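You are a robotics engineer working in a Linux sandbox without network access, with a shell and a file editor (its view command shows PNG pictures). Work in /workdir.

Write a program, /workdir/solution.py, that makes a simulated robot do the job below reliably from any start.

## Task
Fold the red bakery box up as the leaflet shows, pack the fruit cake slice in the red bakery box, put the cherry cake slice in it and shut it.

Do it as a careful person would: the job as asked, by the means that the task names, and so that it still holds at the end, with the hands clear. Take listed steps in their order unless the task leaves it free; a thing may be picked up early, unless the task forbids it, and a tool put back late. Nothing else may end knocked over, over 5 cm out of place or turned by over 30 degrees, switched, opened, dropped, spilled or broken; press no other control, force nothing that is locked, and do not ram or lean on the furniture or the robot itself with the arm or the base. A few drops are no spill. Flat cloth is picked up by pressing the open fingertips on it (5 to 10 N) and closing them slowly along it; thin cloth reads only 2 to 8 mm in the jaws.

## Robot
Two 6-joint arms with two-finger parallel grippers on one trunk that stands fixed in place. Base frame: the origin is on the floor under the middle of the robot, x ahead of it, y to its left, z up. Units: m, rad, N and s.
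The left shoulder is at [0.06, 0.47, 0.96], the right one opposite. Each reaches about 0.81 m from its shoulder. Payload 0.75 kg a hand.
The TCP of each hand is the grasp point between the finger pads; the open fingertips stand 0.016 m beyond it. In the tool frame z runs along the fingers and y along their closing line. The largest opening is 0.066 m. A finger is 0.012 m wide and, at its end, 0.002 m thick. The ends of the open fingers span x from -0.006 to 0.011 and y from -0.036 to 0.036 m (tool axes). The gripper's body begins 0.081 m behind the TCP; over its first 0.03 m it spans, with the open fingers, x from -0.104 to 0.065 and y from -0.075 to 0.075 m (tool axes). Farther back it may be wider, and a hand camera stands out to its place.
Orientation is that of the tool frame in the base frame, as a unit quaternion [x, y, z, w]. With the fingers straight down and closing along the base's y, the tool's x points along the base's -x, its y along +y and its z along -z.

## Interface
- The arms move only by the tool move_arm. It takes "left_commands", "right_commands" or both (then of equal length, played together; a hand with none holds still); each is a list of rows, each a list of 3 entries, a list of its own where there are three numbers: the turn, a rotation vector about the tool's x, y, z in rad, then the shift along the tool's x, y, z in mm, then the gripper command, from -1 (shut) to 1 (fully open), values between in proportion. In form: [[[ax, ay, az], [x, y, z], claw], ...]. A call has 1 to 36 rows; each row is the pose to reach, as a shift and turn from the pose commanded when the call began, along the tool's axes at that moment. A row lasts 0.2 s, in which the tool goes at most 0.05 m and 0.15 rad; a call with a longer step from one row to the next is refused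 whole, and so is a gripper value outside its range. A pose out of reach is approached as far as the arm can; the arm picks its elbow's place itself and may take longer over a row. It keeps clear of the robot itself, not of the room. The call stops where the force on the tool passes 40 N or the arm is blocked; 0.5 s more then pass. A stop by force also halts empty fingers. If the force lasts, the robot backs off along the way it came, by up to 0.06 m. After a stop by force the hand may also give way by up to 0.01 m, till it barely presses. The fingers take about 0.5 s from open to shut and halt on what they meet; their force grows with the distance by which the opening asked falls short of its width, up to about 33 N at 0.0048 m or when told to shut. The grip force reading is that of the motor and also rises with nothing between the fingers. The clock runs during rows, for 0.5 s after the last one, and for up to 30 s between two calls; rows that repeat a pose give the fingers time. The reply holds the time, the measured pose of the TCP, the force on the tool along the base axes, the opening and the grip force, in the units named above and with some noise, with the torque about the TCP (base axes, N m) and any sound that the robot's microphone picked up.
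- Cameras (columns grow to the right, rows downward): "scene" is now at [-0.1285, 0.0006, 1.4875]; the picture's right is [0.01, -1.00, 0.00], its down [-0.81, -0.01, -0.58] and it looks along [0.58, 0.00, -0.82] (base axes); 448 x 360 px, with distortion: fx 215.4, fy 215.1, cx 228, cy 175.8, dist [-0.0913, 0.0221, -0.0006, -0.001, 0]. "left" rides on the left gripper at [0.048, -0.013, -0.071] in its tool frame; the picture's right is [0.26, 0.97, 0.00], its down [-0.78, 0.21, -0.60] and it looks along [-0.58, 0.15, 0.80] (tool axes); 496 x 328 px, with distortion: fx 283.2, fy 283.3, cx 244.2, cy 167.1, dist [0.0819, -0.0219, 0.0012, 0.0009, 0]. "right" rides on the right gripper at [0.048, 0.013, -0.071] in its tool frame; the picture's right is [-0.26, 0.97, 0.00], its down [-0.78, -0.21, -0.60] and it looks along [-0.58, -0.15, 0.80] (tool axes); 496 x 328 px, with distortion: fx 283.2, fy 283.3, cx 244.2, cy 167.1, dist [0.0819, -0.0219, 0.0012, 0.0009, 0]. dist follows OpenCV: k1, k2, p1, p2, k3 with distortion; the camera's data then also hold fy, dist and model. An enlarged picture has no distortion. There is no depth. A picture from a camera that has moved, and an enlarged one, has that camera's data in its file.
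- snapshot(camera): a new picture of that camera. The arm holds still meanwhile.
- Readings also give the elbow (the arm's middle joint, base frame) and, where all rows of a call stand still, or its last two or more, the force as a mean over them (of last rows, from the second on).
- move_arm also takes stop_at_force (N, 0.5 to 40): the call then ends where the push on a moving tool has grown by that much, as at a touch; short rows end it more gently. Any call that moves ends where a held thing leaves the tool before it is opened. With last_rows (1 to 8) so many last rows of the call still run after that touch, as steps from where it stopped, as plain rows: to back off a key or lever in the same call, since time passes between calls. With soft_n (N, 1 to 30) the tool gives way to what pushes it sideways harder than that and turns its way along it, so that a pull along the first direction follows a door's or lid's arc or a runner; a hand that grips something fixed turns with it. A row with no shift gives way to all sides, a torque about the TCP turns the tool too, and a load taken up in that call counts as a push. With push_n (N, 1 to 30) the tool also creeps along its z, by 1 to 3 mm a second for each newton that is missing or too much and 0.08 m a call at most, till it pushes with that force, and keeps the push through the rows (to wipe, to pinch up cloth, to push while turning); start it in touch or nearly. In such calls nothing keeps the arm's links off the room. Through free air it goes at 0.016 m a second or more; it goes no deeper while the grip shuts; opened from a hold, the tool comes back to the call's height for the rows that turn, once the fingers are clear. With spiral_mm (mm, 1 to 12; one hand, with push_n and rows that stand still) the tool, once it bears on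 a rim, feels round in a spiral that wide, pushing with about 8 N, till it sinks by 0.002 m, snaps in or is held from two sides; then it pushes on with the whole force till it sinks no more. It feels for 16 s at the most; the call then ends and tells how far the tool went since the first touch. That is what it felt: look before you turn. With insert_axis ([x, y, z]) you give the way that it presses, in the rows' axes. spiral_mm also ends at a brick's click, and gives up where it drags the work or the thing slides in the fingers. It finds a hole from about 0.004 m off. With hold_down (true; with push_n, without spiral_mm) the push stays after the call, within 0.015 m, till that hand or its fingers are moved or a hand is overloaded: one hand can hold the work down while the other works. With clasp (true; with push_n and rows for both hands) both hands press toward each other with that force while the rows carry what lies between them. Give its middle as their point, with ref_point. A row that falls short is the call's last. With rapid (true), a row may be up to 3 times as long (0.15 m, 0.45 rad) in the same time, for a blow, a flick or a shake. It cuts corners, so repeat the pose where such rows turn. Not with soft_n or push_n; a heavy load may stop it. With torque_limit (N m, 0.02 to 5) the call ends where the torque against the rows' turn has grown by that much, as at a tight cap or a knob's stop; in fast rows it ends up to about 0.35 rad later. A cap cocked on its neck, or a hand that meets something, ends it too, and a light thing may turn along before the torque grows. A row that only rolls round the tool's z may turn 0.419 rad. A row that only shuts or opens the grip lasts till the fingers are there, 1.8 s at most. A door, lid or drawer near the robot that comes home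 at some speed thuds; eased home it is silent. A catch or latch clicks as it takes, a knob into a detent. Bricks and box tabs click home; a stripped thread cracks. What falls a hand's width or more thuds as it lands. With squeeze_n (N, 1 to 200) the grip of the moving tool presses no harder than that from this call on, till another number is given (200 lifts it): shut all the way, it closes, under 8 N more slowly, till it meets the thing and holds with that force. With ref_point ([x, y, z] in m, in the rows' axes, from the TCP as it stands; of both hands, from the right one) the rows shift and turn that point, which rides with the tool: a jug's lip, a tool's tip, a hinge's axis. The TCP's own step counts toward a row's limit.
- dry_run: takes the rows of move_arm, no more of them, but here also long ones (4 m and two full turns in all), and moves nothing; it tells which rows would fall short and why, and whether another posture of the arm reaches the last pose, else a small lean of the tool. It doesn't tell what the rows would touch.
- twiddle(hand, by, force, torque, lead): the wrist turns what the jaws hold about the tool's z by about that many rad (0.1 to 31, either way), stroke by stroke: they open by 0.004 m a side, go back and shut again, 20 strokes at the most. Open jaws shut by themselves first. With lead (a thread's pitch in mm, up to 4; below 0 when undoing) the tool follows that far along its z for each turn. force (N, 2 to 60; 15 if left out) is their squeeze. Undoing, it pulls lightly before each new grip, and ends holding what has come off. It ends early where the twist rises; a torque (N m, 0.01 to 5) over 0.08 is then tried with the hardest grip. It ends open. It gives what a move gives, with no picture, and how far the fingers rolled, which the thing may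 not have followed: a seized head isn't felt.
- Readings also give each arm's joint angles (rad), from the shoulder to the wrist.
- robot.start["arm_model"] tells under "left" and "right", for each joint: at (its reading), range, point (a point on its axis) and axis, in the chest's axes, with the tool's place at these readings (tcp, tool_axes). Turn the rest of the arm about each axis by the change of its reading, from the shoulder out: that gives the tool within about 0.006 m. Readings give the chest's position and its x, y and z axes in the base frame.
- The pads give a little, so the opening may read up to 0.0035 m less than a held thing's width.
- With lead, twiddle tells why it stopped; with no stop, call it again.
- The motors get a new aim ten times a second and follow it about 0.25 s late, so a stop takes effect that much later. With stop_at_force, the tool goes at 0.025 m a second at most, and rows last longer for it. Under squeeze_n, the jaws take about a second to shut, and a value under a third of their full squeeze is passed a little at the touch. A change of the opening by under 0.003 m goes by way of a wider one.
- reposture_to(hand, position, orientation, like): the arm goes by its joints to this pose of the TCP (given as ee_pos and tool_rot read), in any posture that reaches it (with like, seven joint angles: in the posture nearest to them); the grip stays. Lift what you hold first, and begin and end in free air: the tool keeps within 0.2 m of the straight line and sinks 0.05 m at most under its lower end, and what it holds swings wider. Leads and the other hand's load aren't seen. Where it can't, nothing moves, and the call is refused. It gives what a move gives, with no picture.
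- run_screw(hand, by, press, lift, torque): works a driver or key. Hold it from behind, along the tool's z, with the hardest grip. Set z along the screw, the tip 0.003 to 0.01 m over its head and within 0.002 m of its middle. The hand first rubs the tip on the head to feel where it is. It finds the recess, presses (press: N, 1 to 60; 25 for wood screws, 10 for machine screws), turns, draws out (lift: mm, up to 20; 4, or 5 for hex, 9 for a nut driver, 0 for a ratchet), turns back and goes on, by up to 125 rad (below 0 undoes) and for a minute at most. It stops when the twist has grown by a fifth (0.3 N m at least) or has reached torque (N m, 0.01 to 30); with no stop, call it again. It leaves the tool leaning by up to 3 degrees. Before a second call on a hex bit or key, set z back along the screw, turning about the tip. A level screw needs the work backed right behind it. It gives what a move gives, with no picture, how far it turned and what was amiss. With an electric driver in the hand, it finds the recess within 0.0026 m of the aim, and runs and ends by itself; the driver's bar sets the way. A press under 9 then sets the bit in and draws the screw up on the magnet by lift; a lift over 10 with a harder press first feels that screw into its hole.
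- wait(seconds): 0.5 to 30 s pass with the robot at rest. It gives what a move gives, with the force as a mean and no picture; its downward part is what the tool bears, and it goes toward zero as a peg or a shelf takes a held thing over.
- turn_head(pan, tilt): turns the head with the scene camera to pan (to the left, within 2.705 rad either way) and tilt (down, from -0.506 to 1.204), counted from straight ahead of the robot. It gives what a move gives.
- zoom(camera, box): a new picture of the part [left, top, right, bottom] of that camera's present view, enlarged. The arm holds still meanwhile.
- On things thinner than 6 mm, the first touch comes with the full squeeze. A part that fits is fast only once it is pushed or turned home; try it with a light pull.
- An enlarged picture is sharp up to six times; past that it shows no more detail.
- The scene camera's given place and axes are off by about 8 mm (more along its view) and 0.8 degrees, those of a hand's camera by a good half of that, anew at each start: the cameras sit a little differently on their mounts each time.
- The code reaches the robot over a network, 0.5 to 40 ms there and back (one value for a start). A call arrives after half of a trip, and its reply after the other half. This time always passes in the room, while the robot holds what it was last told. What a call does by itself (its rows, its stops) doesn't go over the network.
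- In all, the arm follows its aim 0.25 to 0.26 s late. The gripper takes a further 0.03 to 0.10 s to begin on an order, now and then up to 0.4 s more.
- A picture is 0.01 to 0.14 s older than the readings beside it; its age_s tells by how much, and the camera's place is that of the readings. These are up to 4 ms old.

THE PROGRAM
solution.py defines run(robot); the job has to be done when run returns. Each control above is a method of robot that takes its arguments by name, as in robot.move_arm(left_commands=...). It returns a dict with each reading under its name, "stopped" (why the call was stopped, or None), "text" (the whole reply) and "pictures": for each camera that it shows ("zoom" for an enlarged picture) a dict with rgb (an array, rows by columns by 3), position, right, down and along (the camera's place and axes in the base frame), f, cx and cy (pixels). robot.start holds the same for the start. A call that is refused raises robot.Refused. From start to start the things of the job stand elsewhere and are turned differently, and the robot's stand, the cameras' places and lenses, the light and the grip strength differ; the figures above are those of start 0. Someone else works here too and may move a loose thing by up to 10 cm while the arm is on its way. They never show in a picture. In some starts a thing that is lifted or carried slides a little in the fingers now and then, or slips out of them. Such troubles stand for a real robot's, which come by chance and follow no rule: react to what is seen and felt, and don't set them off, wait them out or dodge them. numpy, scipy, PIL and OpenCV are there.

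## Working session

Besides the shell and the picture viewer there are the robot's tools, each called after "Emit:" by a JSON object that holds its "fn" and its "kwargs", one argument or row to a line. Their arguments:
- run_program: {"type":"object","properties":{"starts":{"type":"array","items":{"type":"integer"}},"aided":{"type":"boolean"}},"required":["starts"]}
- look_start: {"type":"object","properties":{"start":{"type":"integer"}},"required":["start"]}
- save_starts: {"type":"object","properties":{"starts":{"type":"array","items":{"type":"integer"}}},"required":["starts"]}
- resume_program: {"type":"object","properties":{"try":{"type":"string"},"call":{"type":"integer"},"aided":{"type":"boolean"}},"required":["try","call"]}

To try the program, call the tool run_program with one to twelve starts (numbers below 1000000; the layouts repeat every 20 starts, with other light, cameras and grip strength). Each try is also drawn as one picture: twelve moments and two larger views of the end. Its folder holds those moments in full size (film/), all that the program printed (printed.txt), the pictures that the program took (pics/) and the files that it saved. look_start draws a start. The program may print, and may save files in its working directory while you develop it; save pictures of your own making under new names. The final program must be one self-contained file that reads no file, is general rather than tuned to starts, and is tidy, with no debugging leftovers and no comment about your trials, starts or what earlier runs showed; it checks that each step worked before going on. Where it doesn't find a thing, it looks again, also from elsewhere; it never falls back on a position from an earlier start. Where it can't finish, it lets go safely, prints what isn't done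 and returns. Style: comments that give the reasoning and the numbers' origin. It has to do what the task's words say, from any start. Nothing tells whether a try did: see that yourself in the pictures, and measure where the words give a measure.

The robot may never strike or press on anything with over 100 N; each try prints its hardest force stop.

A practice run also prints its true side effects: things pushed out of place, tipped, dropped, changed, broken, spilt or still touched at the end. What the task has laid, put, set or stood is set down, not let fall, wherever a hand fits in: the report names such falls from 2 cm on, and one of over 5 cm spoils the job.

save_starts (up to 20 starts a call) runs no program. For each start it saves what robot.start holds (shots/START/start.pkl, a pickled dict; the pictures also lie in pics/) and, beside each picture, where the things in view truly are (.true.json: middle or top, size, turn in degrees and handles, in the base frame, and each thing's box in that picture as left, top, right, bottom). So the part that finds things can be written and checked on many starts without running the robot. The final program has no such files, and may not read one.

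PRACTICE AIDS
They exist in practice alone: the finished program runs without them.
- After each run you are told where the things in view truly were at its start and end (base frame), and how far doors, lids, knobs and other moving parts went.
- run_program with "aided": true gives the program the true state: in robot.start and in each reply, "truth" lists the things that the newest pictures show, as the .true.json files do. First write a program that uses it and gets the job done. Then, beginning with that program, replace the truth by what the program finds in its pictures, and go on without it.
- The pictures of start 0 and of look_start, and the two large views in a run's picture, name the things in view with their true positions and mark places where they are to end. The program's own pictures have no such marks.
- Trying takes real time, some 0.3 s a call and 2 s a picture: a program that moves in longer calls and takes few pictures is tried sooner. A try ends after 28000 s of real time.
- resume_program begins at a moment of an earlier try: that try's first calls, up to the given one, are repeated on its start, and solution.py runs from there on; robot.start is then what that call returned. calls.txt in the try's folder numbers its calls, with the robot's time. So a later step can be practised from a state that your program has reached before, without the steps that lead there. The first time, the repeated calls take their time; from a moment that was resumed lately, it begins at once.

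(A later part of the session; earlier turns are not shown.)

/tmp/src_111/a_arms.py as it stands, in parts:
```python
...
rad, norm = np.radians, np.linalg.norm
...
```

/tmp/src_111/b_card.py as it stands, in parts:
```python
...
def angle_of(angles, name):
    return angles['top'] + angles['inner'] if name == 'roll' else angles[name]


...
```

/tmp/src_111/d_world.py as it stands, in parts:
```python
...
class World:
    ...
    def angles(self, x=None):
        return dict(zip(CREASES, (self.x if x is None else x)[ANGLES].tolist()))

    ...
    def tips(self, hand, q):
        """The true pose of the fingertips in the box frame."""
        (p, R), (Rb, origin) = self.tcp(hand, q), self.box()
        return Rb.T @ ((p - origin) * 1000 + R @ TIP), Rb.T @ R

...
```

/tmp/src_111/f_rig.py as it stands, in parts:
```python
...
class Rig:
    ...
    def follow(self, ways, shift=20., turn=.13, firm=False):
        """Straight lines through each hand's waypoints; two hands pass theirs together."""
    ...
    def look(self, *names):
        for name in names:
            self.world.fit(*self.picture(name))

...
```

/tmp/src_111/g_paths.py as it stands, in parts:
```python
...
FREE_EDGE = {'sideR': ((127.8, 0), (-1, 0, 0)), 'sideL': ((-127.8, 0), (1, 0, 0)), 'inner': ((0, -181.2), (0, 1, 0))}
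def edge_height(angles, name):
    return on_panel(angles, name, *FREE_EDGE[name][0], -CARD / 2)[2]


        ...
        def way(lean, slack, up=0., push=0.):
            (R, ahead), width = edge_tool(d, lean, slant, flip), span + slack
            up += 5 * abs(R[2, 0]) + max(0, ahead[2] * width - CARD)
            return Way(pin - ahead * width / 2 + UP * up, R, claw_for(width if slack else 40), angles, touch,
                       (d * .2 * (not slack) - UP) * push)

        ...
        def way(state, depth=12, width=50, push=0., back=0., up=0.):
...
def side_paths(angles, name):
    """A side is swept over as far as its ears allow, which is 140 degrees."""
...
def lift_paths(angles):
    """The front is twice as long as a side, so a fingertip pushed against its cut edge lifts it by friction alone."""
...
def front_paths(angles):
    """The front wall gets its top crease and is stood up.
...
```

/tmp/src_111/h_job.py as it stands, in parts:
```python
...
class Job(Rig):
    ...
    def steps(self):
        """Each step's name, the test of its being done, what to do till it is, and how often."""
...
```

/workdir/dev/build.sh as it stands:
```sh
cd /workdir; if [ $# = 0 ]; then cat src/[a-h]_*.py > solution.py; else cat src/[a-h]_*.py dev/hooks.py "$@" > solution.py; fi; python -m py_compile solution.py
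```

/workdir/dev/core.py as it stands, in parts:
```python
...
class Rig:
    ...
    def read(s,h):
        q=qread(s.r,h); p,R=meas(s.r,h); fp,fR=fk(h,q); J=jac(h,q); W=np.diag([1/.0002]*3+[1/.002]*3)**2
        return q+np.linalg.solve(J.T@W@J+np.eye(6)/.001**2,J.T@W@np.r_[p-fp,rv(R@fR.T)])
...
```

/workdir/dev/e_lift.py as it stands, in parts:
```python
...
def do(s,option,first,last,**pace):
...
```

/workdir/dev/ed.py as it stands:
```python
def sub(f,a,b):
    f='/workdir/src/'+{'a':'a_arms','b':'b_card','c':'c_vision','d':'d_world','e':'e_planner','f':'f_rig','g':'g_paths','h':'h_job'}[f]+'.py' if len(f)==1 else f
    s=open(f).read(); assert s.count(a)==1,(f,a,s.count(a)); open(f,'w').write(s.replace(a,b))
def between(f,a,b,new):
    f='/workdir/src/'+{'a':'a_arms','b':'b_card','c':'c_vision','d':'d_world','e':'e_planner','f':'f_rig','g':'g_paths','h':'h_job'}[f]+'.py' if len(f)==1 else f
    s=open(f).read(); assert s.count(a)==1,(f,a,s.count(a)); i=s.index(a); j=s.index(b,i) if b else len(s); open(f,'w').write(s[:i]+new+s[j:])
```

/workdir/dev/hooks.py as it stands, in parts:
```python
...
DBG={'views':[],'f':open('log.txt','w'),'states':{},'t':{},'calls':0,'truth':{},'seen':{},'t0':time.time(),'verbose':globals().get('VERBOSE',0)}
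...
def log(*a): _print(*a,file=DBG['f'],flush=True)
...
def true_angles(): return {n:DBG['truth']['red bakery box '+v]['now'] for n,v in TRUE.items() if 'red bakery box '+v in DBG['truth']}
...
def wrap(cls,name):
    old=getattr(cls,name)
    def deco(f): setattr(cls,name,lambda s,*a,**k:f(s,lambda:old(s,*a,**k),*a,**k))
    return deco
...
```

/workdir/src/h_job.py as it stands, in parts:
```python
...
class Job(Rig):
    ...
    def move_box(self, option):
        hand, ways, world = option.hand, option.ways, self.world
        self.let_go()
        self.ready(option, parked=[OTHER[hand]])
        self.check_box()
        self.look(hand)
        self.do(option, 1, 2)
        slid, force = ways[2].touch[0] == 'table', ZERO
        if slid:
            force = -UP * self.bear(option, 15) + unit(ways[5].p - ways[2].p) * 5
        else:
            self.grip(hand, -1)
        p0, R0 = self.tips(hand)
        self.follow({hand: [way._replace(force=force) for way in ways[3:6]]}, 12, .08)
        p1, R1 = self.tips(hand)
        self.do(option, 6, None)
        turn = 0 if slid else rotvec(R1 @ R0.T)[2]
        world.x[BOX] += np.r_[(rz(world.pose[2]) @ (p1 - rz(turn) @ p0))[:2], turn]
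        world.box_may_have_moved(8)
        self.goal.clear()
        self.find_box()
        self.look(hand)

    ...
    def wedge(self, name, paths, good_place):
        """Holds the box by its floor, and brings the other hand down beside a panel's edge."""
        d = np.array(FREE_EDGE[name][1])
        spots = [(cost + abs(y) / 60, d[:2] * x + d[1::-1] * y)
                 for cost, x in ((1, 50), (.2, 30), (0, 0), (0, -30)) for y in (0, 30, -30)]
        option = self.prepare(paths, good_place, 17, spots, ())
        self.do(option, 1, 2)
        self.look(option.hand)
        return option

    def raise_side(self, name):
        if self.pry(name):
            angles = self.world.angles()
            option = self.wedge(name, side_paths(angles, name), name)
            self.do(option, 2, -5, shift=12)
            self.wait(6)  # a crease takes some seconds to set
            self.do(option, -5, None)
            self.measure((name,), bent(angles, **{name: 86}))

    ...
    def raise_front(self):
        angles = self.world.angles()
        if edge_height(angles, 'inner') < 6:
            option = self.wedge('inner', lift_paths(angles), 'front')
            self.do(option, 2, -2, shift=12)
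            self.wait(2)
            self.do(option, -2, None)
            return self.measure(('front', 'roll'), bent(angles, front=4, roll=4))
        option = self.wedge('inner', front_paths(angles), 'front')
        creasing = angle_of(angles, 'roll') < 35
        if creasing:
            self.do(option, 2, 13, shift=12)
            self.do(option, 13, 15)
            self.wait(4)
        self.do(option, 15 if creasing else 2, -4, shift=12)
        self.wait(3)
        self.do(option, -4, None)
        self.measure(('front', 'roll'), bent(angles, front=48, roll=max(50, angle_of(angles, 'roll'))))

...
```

Emit:
{"fn": "run_program", "kwargs": {
  "starts": [128,127,125,107],
  "aided": true
}}

```text
start 128: the program ran to its end; ended at 232 s after 212 calls; force stops 0; side effects: none; picture: runs/113_start128/film.png
truly, at the start (base frame, m): red bakery box middle [0.335, 0.139, 0.741], turned 45.0 degrees; fruit cake slice middle [0.535, -0.081, 0.76], turned -59.0 degrees; red bakery box inside top [0.333, 0.14, 0.743], turned 45.0 degrees; cherry cake slice middle [0.615, -0.039, 0.76], turned -66.0 degrees; red bakery box left front ear middle [0.332, -0.004, 0.741], turned to -0.0 degrees (shut 90.0, open 0.0); red bakery box back wall middle [0.265, 0.21, 0.741], turned to -0.0 degrees (shut 90.0, open 0.0); red bakery box right side middle [0.407, 0.21, 0.741], turned to -0.0 degrees (shut 90.0, open 0.0); red bakery box inner wall middle [0.445, 0.027, 0.741], turned to 0.0 degrees (shut 90.0, open 0.0); red bakery box right back ear middle [0.337, 0.281, 0.741], turned to 0.0 degrees (shut 90.0, open 0.0); red bakery box wall top middle [0.425, 0.047, 0.741], turned to -0.0 degrees (shut 90.0, open 0.0); red bakery box left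 side middle [0.262, 0.067, 0.741], turned to -0.0 degrees (shut 90.0, open 0.0); red bakery box front wall middle [0.405, 0.068, 0.741], turned to -0.0 degrees (shut 90.0, open 0.0); red bakery box lid middle [0.198, 0.277, 0.741], turned to 0.0 degrees (shut 90.0, open 0.0); red bakery box right front ear middle [0.477, 0.139, 0.741], turned to -0.0 degrees (shut 90.0, open 0.0); red bakery box right lid wing middle [0.261, 0.343, 0.741], turned to 0.0 degrees (shut 90.0, open 0.0); serving board middle [0.575, -0.06, 0.745], turned -62.0 degrees
truly, at the end (base frame, m): red bakery box middle [0.349, 0.127, 0.741], turned 4.0 degrees; fruit cake slice middle [0.535, -0.081, 0.76], turned -59.0 degrees; red bakery box inside top [0.349, 0.129, 0.743], turned 4.0 degrees; cherry cake slice middle [0.615, -0.039, 0.76], turned -66.0 degrees; red bakery box lid flap middle [0.328, 0.41, 0.742], turned to 0.0 degrees (shut 90.0, open 0.0); red bakery box leaflet middle [0.61, 0.443, 0.873], turned -35.0 degrees; red bakery box right lid wing middle [0.425, 0.331, 0.742], turned to 0.2 degrees (shut 90.0, open 0.0); red bakery box lid middle [0.335, 0.321, 0.742], turned to -0.1 degrees (shut 90.0, open 0.0); red bakery box right back ear middle [0.422, 0.232, 0.767], turned to -0.4 degrees (shut 90.0, open 0.0); red bakery box left lid wing middle [0.243, 0.317, 0.742], turned to 0.2 degrees (shut 90.0, open 0.0); red bakery box left back ear middle [0.261, 0.22, 0.767], turned to -0.7 degrees (shut 90.0, open 0.0); red bakery box back wall middle [0.342, 0.226, 0.742], turned to 0.1 degrees (shut 90.0, open 0.0); red bakery box right side middle [0.429, 0.133, 0.767], turned to 82.0 degrees (shut 90.0, open 0.0); red bakery box left side middle [0.268, 0.121, 0.767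], turned to 80.3 degrees (shut 90.0, open 0.0)
truly, parts that move: red bakery box left front ear turns from 90 (shut) to 0 (open) degrees: -0 at the start, -5.9 to 136.5 on the way, 79 at the end; red bakery box back wall turns from 90 (shut) to 0 (open) degrees: -0 at the start, -0.4 to 0.4 on the way, 0.1 at the end; red bakery box right side turns from 90 (shut) to 0 (open) degrees: -0 at the start, -0 to 140.3 on the way, 82 at the end; red bakery box inner wall turns from 90 (shut) to 0 (open) degrees: 0 at the start, 0 to 15.9 on the way, 2 at the end; red bakery box right back ear turns from 90 (shut) to 0 (open) degrees: 0 at the start, -11.7 to 0.1 on the way, -0.4 at the end; red bakery box wall top turns from 90 (shut) to 0 (open) degrees: -0 at the start, -0 to 33 on the way, 12 at the end; red bakery box left side turns from 90 (shut) to 0 (open) degrees: -0 at the start, -0 to 137.5 on the way, 80.3 at the end; red bakery box front wall turns from 90 (shut) to 0 (open) degrees: -0 at the start, -0 to 9.4 on the way, 0.1 at the end
raising the front wall: lifted

start 127: the program ran to its end; ended at 65 s after 64 calls; force stops 0; side effects: none; picture: runs/113_start127/film.png
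truly, at the start (base frame, m): red bakery box middle [0.406, 0.188, 0.741], turned 68.0 degrees; fruit cake slice middle [0.507, -0.116, 0.76], turned -47.0 degrees; red bakery box inside top [0.404, 0.189, 0.743], turned 68.0 degrees; cherry cake slice middle [0.576, -0.059, 0.76], turned -54.0 degrees; red bakery box back wall middle [0.313, 0.226, 0.741], turned to -0.0 degrees (shut 90.0, open 0.0); red bakery box right back ear middle [0.353, 0.32, 0.741], turned to 0.0 degrees (shut 90.0, open 0.0); red bakery box right side middle [0.445, 0.283, 0.741], turned to -0.0 degrees (shut 90.0, open 0.0); red bakery box left back ear middle [0.275, 0.132, 0.741], turned to 0.0 degrees (shut 90.0, open 0.0); red bakery box left side middle [0.367, 0.094, 0.741], turned to -0.0 degrees (shut 90.0, open 0.0); red bakery box lid middle [0.226, 0.262, 0.741], turned to 0.0 degrees (shut 90.0, open 0.0); red bakery box right lid wing middle [0.258, 0.348, 0.741], turned to 0.0 degrees (shut 90.0, open 0.0); red bakery box front wall middle [0.498, 0.15, 0.741], turned to -0.0 degrees (shut 90.0, open 0.0); red bakery box left lid wing middle [0.188, 0.179, 0.741], turned to 0.0 degrees (shut 90.0, open 0.0); red bakery box right front ear middle [0.537, 0.245, 0.741], turned to -0.0 degrees (shut 90.0, open 0.0); red bakery box wall top middle [0.525, 0.139, 0.741], turned to -0.0 degrees (shut 90.0, open 0.0); red bakery box left front ear middle [0.459, 0.056, 0.741], turned to -0.0 degrees (shut 90.0, open 0.0)
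truly, at the end (base frame, m): red bakery box middle [0.406, 0.172, 0.741], turned 68.0 degrees; fruit cake slice middle [0.507, -0.116, 0.76], turned -47.0 degrees; red bakery box inside top [0.404, 0.173, 0.743], turned 68.0 degrees; cherry cake slice middle [0.576, -0.059, 0.76], turned -54.0 degrees; red bakery box right back ear middle [0.353, 0.304, 0.743], turned to 0.1 degrees (shut 90.0, open 0.0); red bakery box right lid wing middle [0.258, 0.332, 0.742], turned to 0.2 degrees (shut 90.0, open 0.0); red bakery box right side middle [0.444, 0.267, 0.743], turned to 4.4 degrees (shut 90.0, open 0.0); red bakery box back wall middle [0.313, 0.21, 0.742], turned to 0.0 degrees (shut 90.0, open 0.0); red bakery box leaflet middle [0.673, 0.345, 0.873], turned -50.0 degrees; red bakery box lid middle [0.226, 0.246, 0.741], turned to -0.0 degrees (shut 90.0, open 0.0); red bakery box right front ear middle [0.537, 0.229, 0.743], turned to -0.0 degrees (shut 90.0, open 0.0)
truly, parts that move: red bakery box back wall turns from 90 (shut) to 0 (open) degrees: -0 at the start, -0 to 0.1 on the way, 0 at the end; red bakery box right back ear turns from 90 (shut) to 0 (open) degrees: 0 at the start, 0 to 0.1 on the way, 0.1 at the end; red bakery box right side turns from 90 (shut) to 0 (open) degrees: -0 at the start, -0 to 4.4 on the way, 4.4 at the end; red bakery box left back ear turns from 90 (shut) to 0 (open) degrees: 0 at the start, 0 to 0.1 on the way, 0.1 at the end; red bakery box left side turns from 90 (shut) to 0 (open) degrees: -0 at the start, -0 to -0 on the way, 0 at the end; red bakery box lid turns from 90 (shut) to 0 (open) degrees: 0 at the start, -0.1 to 0 on the way, -0 at the end; red bakery box right lid wing turns from 90 (shut) to 0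 (open) degrees: 0 at the start, 0 to 0.2 on the way, 0.2 at the end; red bakery box front wall turns from 90 (shut) to 0 (open) degrees: -0 at the start, -0 to 0.2 on the way, 0.2 at the end

start 125: the program ran to its end; ended at 234 s after 215 calls; force stops 0; side effects: none; picture: runs/113_start125/film.png
truly, at the start (base frame, m): red bakery box middle [0.349, 0.092, 0.741], turned 44.0 degrees; fruit cake slice middle [0.532, -0.085, 0.76], turned -38.0 degrees; red bakery box inside top [0.348, 0.093, 0.743], turned 44.0 degrees; cherry cake slice middle [0.591, -0.017, 0.76], turned -45.0 degrees; red bakery box right back ear middle [0.353, 0.234, 0.741], turned to 0.0 degrees (shut 90.0, open 0.0); red bakery box right side middle [0.422, 0.163, 0.741], turned to -0.0 degrees (shut 90.0, open 0.0); red bakery box back wall middle [0.279, 0.163, 0.741], turned to -0.0 degrees (shut 90.0, open 0.0); red bakery box left front ear middle [0.346, -0.051, 0.741], turned to -0.0 degrees (shut 90.0, open 0.0); red bakery box right lid wing middle [0.276, 0.297, 0.741], turned to 0.0 degrees (shut 90.0, open 0.0); red bakery box right front ear middle [0.492, 0.091, 0.741], turned to -0.0 degrees (shut 90.0, open 0.0); red bakery box lid middle [0.213, 0.231, 0.741], turned to 0.0 degrees (shut 90.0, open 0.0); red bakery box front wall middle [0.419, 0.02, 0.741], turned to -0.0 degrees (shut 90.0, open 0.0); red bakery box left side middle [0.276, 0.02, 0.741], turned to -0.0 degrees (shut 90.0, open 0.0); red bakery box left back ear middle [0.207, 0.092, 0.741], turned to 0.0 degrees (shut 90.0, open 0.0); red bakery box wall top middle [0.439, 0.0, 0.741], turned to -0.0 degrees (shut 90.0, open 0.0); red bakery box inner wall middle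 [0.459, -0.021, 0.741], turned to -0.0 degrees (shut 90.0, open 0.0)
truly, at the end (base frame, m): red bakery box middle [0.369, 0.111, 0.741], turned 3.0 degrees; fruit cake slice middle [0.532, -0.085, 0.76], turned -38.0 degrees; red bakery box inside top [0.369, 0.112, 0.743], turned 3.0 degrees; cherry cake slice middle [0.591, -0.017, 0.76], turned -45.0 degrees; red bakery box leaflet middle [0.555, 0.503, 0.873], turned -45.0 degrees; red bakery box lid flap middle [0.352, 0.394, 0.741], turned to 0.0 degrees (shut 90.0, open 0.0); red bakery box lid middle [0.358, 0.304, 0.742], turned to -0.0 degrees (shut 90.0, open 0.0); red bakery box right lid wing middle [0.449, 0.313, 0.742], turned to 0.1 degrees (shut 90.0, open 0.0); red bakery box right back ear middle [0.443, 0.214, 0.767], turned to -0.1 degrees (shut 90.0, open 0.0); red bakery box left lid wing middle [0.266, 0.302, 0.742], turned to 0.1 degrees (shut 90.0, open 0.0); red bakery box left back ear middle [0.283, 0.205, 0.767], turned to -0.2 degrees (shut 90.0, open 0.0); red bakery box back wall middle [0.363, 0.21, 0.742], turned to 0.0 degrees (shut 90.0, open 0.0); red bakery box right side middle [0.449, 0.115, 0.767], turned to 82.3 degrees (shut 90.0, open 0.0); red bakery box left side middle [0.289, 0.106, 0.767], turned to 80.7 degrees (shut 90.0, open 0.0)
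truly, parts that move: red bakery box right back ear turns from 90 (shut) to 0 (open) degrees: 0 at the start, -12.9 to 0.1 on the way, -0.1 at the end; red bakery box right side turns from 90 (shut) to 0 (open) degrees: -0 at the start, -0 to 140.9 on the way, 82.3 at the end; red bakery box back wall turns from 90 (shut) to 0 (open) degrees: -0 at the start, -0 to 0.4 on the way, 0 at the end; red bakery box left front ear turns from 90 (shut) to 0 (open) degrees: -0 at the start, -7.3 to 138.1 on the way, 80.1 at the end; red bakery box right lid wing turns from 90 (shut) to 0 (open) degrees: 0 at the start, 0 to 0.1 on the way, 0.1 at the end; red bakery box right front ear turns from 90 (shut) to 0 (open) degrees: -0 at the start, -13 to 137.2 on the way, 79.3 at the end; red bakery box lid turns from 90 (shut) to 0 (open) degrees: 0 at the start, -0.2 to 0 on the way, -0 at the end; red bakery box front wall turns from 90 (shut) to 0 (open) degrees: -0 at the start, -0 to 10.6 on the way, 0.1 at the end
raising the front wall: lifted

start 107: the program ran to its end; ended at 240 s after 206 calls; force stops 0; side effects: none; picture: runs/113_start107/film.png
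truly, at the start (base frame, m): red bakery box middle [0.406, 0.188, 0.741], turned 68.0 degrees; fruit cake slice middle [0.507, -0.116, 0.76], turned -47.0 degrees; red bakery box inside top [0.404, 0.189, 0.743], turned 68.0 degrees; cherry cake slice middle [0.576, -0.059, 0.76], turned -54.0 degrees; red bakery box back wall middle [0.313, 0.226, 0.741], turned to -0.0 degrees (shut 90.0, open 0.0); red bakery box right back ear middle [0.353, 0.32, 0.741], turned to 0.0 degrees (shut 90.0, open 0.0); red bakery box right side middle [0.445, 0.283, 0.741], turned to -0.0 degrees (shut 90.0, open 0.0); red bakery box left back ear middle [0.275, 0.132, 0.741], turned to 0.0 degrees (shut 90.0, open 0.0); red bakery box left side middle [0.367, 0.094, 0.741], turned to -0.0 degrees (shut 90.0, open 0.0); red bakery box lid middle [0.226, 0.262, 0.741], turned to 0.0 degrees (shut 90.0, open 0.0); red bakery box right lid wing middle [0.258, 0.348, 0.741], turned to 0.0 degrees (shut 90.0, open 0.0); red bakery box front wall middle [0.498, 0.15, 0.741], turned to -0.0 degrees (shut 90.0, open 0.0); red bakery box left lid wing middle [0.188, 0.179, 0.741], turned to 0.0 degrees (shut 90.0, open 0.0); red bakery box right front ear middle [0.537, 0.245, 0.741], turned to -0.0 degrees (shut 90.0, open 0.0); red bakery box wall top middle [0.525, 0.139, 0.741], turned to -0.0 degrees (shut 90.0, open 0.0); red bakery box left front ear middle [0.459, 0.056, 0.741], turned to -0.0 degrees (shut 90.0, open 0.0)
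truly, at the end (base frame, m): red bakery box middle [0.367, 0.11, 0.742], turned 4.0 degrees; fruit cake slice middle [0.507, -0.116, 0.76], turned -47.0 degrees; red bakery box inside top [0.367, 0.112, 0.743], turned 4.0 degrees; cherry cake slice middle [0.576, -0.059, 0.76], turned -54.0 degrees; red bakery box lid flap middle [0.347, 0.393, 0.741], turned to 0.0 degrees (shut 90.0, open 0.0); red bakery box lid middle [0.353, 0.304, 0.742], turned to -0.0 degrees (shut 90.0, open 0.0); red bakery box right lid wing middle [0.444, 0.313, 0.742], turned to 0.1 degrees (shut 90.0, open 0.0); red bakery box right back ear middle [0.44, 0.215, 0.767], turned to -0.4 degrees (shut 90.0, open 0.0); red bakery box left lid wing middle [0.262, 0.301, 0.742], turned to 0.1 degrees (shut 90.0, open 0.0); red bakery box left back ear middle [0.28, 0.204, 0.767], turned to -0.2 degrees (shut 90.0, open 0.0); red bakery box back wall middle [0.36, 0.21, 0.742], turned to -0.0 degrees (shut 90.0, open 0.0); red bakery box leaflet middle [0.673, 0.345, 0.873], turned -50.0 degrees; red bakery box right side middle [0.447, 0.116, 0.767], turned to 81.2 degrees (shut 90.0, open 0.0); red bakery box left side middle [0.287, 0.105, 0.767], turned to 82.1 degrees (shut 90.0, open 0.0)
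truly, parts that move: red bakery box back wall turns from 90 (shut) to 0 (open) degrees: -0 at the start, -0 to 0.2 on the way, -0 at the end; red bakery box right back ear turns from 90 (shut) to 0 (open) degrees: 0 at the start, -9.9 to 0.1 on the way, -0.4 at the end; red bakery box right side turns from 90 (shut) to 0 (open) degrees: -0 at the start, -0 to 139.4 on the way, 81.2 at the end; red bakery box left back ear turns from 90 (shut) to 0 (open) degrees: 0 at the start, -12 to 0.3 on the way, -0.2 at the end; red bakery box left side turns from 90 (shut) to 0 (open) degrees: -0 at the start, -0 to 140.4 on the way, 82.1 at the end; red bakery box lid turns from 90 (shut) to 0 (open) degrees: 0 at the start, -0.2 to 0 on the way, -0 at the end; red bakery box right lid wing turns from 90 (shut) to 0 (open) degrees: 0 at the start, 0 to 0.1 on the way, 0.1 at the end; red bakery box front wall turns from 90 (shut) to 0 (open) degrees: -0 at the start, -0 to 12.7 on the way, 0 at the end
raising the front wall: lifted
```

```bash
cd /workdir; for s in 128 125 107; do echo "--- $s"; awk '/== folding front earL/{f=1} f' runs/113_start$s/log.txt | cut -c1-170 | head -42; done; tail -5 runs/113_start127/log.txt | cut -c1-200
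```

```text
--- 128
== folding front earL #155 t198 real 208
#155 plan r0.8/g20/az90t50[25,-179,20] l0.1/g36/az0t0[0,0,3] 0s
#165 w1 rear aim [  24.9 -194.9   13.4] err [ 0.1 -1.2 -4.2] F [-8. -5.  6.] T [-0.2 -0.2 -0.1] w49.8 
#167 w2 free rear aim [  24.8 -194.8    1.3] err [ 0.8 -0.4 -0.2] F [-11.  -8.  11.] T [-0.4 -0.2 -0.2] w49.5 
#169 w2 rear aim [  25.  -194.7    1.3] err [ 1.1 -0.5 -0.3] F [-1. -3. 12.] T [-0.5 -0.1 -0.2] w49.0 
#171 slide0.25 rear aim [  24.8 -190.8    1.4] err [ 1.9 -2.5 -0.3] F [-11. -17.  16.] T [-0.3  0.2  0.1] w49.1 
#173 slide0.5 rear aim [  24.9 -186.8    1.3] err [ 1.6 -2.1 -0.1] F [ -9. -15.  13.] T [-0.3  0.   0.1] w49.6 
#175 slide0.75 rear aim [  24.7 -182.7    1.3] err [ 1.5 -1.2 -0.1] F [-13. -19.  15.] T [-0.2  0.1  0. ] w49.5 
#177 slide1 rear aim [  24.6 -178.7    1.3] err [ 2.9 -4.1 -0.1] F [-17. -29.  20.] T [-0.6  0.3 -0.1] w50.1 
#179 w4 rear aim [  24.4 -177.8    8.2] err [ 3.3 -4.7 -6.3] F [ -2. -14.  -9.] T [-0.2  0.1 -0.1] w51.0 
#181 w5 rear aim [  24.5 -175.4   18.6] err [ 4.9 -5.1 -6.2] F [  0. -13.  -8.] T [-0.6 -0.2 -0.4] w51.0 top=6 inner=6
#183 w6 rear aim [  24.6 -171.2   28.2] err [ 4.7 -4.2 -0.5] F [ -2. -13.  -4.] T [-0.1  0.2  0. ] w50.3 top=14 inner=14
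#185 w7 rear aim [  24.8 -164.9   41.4] err [ 4.5 -1.4  1.9] F [-0. -9. -5.] T [-0.   0.1  0.1] w49.7 front=3 top=25
#187 w8 rear aim [  24.7 -154.9   57. ] err [ 4.3 -1.6  0.5] F [ 1. -6. -5.] T [0.  0.1 0.1] w49.9 front=9 top=32
#198 t229 measured front -0(0) top 7(12) inner 7(2) [351. 130.   5.] front=0 top=12 inner=2
>> raising the front wall: lifted
#201 t229 measured sideR 81(82) [351. 130.   5.] 
#203 t229 measured sideL 79(80) [351. 130.   5.] 
#205 t229 measured feR 80(79) [351. 130.   5.] 
#207 t229 measured feL 79(79) [351. 130.   5.] 
#211 t229 measured front 0(0) top 7(12) inner 7(2) [351. 130.   5.] 
STUCK lifted
END 253 228.7 {'move_arm': (104, 149), 'snapshot': (53, 28), 'zoom': (48, 22), 'wait': (7, 29)} 
--- 125
== folding front earL #158 t200 real 214
#158 plan r0.6/g20/az90t50[0,-179,20] l0.0/g29/az0t0[0,0,3] 0s
#168 w1 rear aim [  -0.2 -194.8   13.4] err [-0.9 -0.6 -4.5] F [-8. -7.  4.] T [0.2 0.2 0.1] w50.2 
#170 w2 free rear aim [  -0.  -194.7    1.3] err [-0.4 -0.5  0.7] F [-15. -12.  12.] T [-0.3  0.  -0.1] w49.5 
#172 w2 rear aim [   0.  -194.7    1.3] err [-0.3 -0.8  0.5] F [-8. -9. 13.] T [0.2 0.2 0.1] w49.1 
#174 slide0.25 rear aim [  -0.3 -190.8    1.3] err [ 1.4 -2.3  0.8] F [-14. -19.  19.] T [-0.5  0.1 -0. ] w49.6 
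#176 slide0.5 rear aim [  -0.2 -186.8    1.3] err [ 2.6 -2.5  0.6] F [-11. -17.  15.] T [-0.   0.2  0.2] w49.7 
#178 slide0.75 rear aim [  -0.2 -182.8    1.4] err [ 2.8 -2.1  0.7] F [-10. -18.  15.] T [-0.3  0.   0.2] w50.1 
#180 slide1 rear aim [  -0.2 -178.7    1.3] err [ 2.3 -2.   1. ] F [-10. -20.  15.] T [-0.2  0.1  0.2] w49.7 
#182 w4 rear aim [  -0.4 -177.8    7.2] err [ 2.4 -2.5 -4.3] F [  4.  -8. -12.] T [-0.5 -0.3 -0.3] w50.8 
#184 w5 rear aim [  -0.4 -175.6   17.7] err [ 2.7 -3.6 -5.5] F [  4. -10. -10.] T [-0.6 -0.1 -0.4] w51.1 top=4 inner=4
#186 w6 rear aim [  -0.3 -171.5   27.3] err [ 2.4 -4.2 -2.5] F [ -2. -12.  -6.] T [-0.1  0.2  0.2] w50.5 top=12 inner=11
#188 w7 rear aim [  -0.2 -165.4   40.7] err [ 2.3 -2.6 -1.8] F [ -3. -10.  -5.] T [-0.2  0.1  0. ] w50.2 top=22 inner=16
#190 w8 rear aim [  -0.2 -155.5   56.3] err [ 2.4 -1.9 -0.5] F [-0. -8. -6.] T [0.1 0.2 0.2] w50.1 front=10 top=29
#201 t231 measured front -0(0) top 7(10) inner 7(2) [368. 107.   3.] front=0 top=10 inner=2
>> raising the front wall: lifted
#204 t231 measured sideR 81(82) [368. 107.   3.] 
#206 t231 measured sideL 80(81) [368. 106.   3.] 
#208 t231 measured feR 80(79) [368. 106.   3.] 
#210 t231 measured feL 80(80) [368. 106.   3.] 
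#214 t231 measured front -0(0) top 7(10) inner 6(2) [369. 106.   3.] 
STUCK lifted
END 259 230.8 {'move_arm': (105, 150), 'snapshot': (53, 28), 'zoom': (50, 23), 'wait': (7, 31)} 
--- 107
== folding front earL #153 t206 real 206
#153 plan r0.6/g20/az90t50[0,-179,20] l0.0/g29/az0t0[0,0,3] 0s
#163 w1 rear aim [  -0.1 -194.8   13.4] err [ 1.2 -0.7 -4.6] F [ 9.  4. -6.] T [0.3 0.2 0.1] w49.7 
#165 w2 free rear aim [  -0.1 -194.7    1.3] err [1.6 0.6 0.4] F [-13.  -8.  12.] T [-0.5 -0.1 -0.2] w49.3 
#167 w2 rear aim [  -0.  -194.7    1.3] err [2.  0.7 0.4] F [-2. -4. 11.] T [-0.1  0.2  0.1] w49.2 
#169 slide0.25 rear aim [  -0.2 -190.8    1.3] err [ 2.6 -2.2  0.3] F [-10. -13.  14.] T [0.  0.3 0.3] w48.9 
#171 slide0.5 rear aim [  -0.1 -186.7    1.3] err [ 3.8 -0.7  0.5] F [ -9. -14.  14.] T [-0.1  0.2  0.3] w49.0 
#173 slide0.75 rear aim [  -0.1 -182.7    1.3] err [ 3.9 -0.2  0.6] F [ -6. -10.  11.] T [0.1 0.2 0.4] w49.0 
#175 slide1 rear aim [  -0.3 -178.7    1.3] err [ 3.9 -1.2  0.7] F [-11. -19.  18.] T [-0.8  0.   0. ] w49.6 
#177 w4 rear aim [  -0.3 -177.8    7.8] err [ 3.7 -1.6 -5.1] F [  0. -12.  -9.] T [-0.3 -0.1 -0.1] w50.6 
#179 w5 rear aim [  -0.3 -175.5   18.3] err [ 4.  -2.6 -5.5] F [  2. -12.  -7.] T [-0.5 -0.  -0.1] w50.9 top=6 inner=6
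#181 w6 rear aim [  -0.3 -171.3   27.9] err [ 4.2 -2.5 -1.4] F [ -2. -13.  -6.] T [-0.1  0.2  0.2] w50.6 top=13 inner=13
#183 w7 rear aim [  -0.1 -165.1   41.1] err [ 3.9 -0.5  1.9] F [-1. -9. -5.] T [-0.   0.2  0.2] w50.1 front=5 top=23
#185 w8 rear aim [  -0.1 -155.    56.7] err [3.3 0.3 2. ] F [-0. -5. -6.] T [0.1 0.2 0.2] w50.1 front=13 top=29
#191 t230 measured front -0(0) top 4(8) inner 4(-0) [370. 108.   4.] front=0 top=8 inner=-0
>> raising the front wall: lifted
#197 t238 measured sideR 80(81) [370. 108.   4.] 
#199 t238 measured sideL 81(82) [370. 108.   4.] 
#201 t238 measured feR 78(80) [370. 108.   4.] 
#203 t238 measured feL 81(81) [370. 108.   4.] 
#205 t238 measured front -0(0) top 4(8) inner 4(-0) [370. 108.   4.] 
STUCK lifted
END 249 237.5 {'move_arm': (104, 152), 'snapshot': (51, 25), 'zoom': (44, 20), 'wait': (7, 31)} 
#38 t37 measured sideR 0(1) [407. 181.  67.]  <r 406 181 z1 68 t0> <f 507 -116 z20 -47 t0> <c 576 -59 z20 -54 t0>
#38 plan l0.7/g54/az180t6[102,-14,3] 0s
#64 t65 measured sideR 3(4) [407. 172.  67.] sideR=4 <r 406 172 z1 68 t0>
STUCK it did not take
END 64 64.6 {'move_arm': (39, 44), 'snapshot': (11, 5), 'zoom': (12, 5), 'wait': (2, 6)} 
```

```bash
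cd /workdir; python - <<'EOF'
exec(open('/workdir/dev/ed.py').read())
sub('h','''        self.do(option, 1, 2)
        self.look(option.hand)
        return option

    def raise_side''','''        hand, bite = option.hand, option.ways[3]
        self.do(option, 1, 2)
        self.look(hand)
        self.do(option, 2, 3, shift=12)
        # Friction in the joints alone reads some 25 N on this slide, and the arm stops at 40 N. So it goes in steps.
        for short in (12, 9, 6, 4.5, 3, 1.5, 0):
            self.follow({hand: [bite._replace(p=bite.p - d * short)]}, 12)
            if norm(self.reply[hand + '_ft_force']) > 32:
                break
        return option, d * max(0, short - 3)

    def raise_side''')
sub('h','''        """Holds the box by its floor, and brings the other hand down beside a panel's edge."""''','''        """Holds the box by its floor, and slides the other hand's finger along the table to a panel's edge.

        Gives that hand's option, and by how much the edge was met sooner than it should have been."""''')
sub('h','''            option = self.wedge(name, side_paths(angles, name), name)
            self.do(option, 2, -5, shift=12)''','''            option, _ = self.wedge(name, side_paths(angles, name), name)
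            self.do(option, 4, -5, shift=12)''')
sub('h','''            option = self.wedge('inner', lift_paths(angles), 'front')
            self.do(option, 2, -2, shift=12)''','''            option, early = self.wedge('inner', lift_paths(angles), 'front')
            self.follow({option.hand: [way._replace(p=way.p - early) for way in option.ways[4:-2]]}, 12)''')
sub('h','''        option = self.wedge('inner', front_paths(angles), 'front')
        creasing = angle_of(angles, 'roll') < 35
        if creasing:
            self.do(option, 2, 13, shift=12)''','''        option, _ = self.wedge('inner', front_paths(angles), 'front')
        creasing = angle_of(angles, 'roll') < 35
        if creasing:
            self.do(option, 4, 13, shift=12)''')
sub('h','''self.do(option, 15 if creasing else 2, -4, shift=12)''','''self.do(option, 15 if creasing else 4, -4, shift=12)''')
EOF
cat > dev/e_wedge.py <<'EOF'
LIMIT=2500
TRIES=10
@wrap(Rig,'follow')
def _(s,call,ways,*a,**k):
    call()
    if DBG.get('wedge') is not None and a==(12,) and len(ways)==1:
        (h,w),=ways.items(); d=DBG['wedge'][0]
        DBG['wedge'][1].append(f"{(w[-1].p-s.tips(h)[0])@d:.1f}/{norm(s.reply[h+'_ft_force']):.0f}")
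_wedge=Job.wedge
def wedge(s,name,*a):
    DBG['wedge']=(np.array(FREE_EDGE[name][1]),[])
    try: return _wedge(s,name,*a)
    finally: log('WEDGE',name,s.worker and s.worker.hand[0],f"h{edge_height(s.world.angles(),name):.0f}({edge_height({**s.world.angles(),**true_angles()},name):.0f})",*DBG['wedge'][1]); DBG['wedge']=None
Job.wedge=wedge
def test(s): steps(s,last='raising the front',verbose=())
EOF
sh dev/build.sh dev/e_wedge.py
```

```text
(no output)
```

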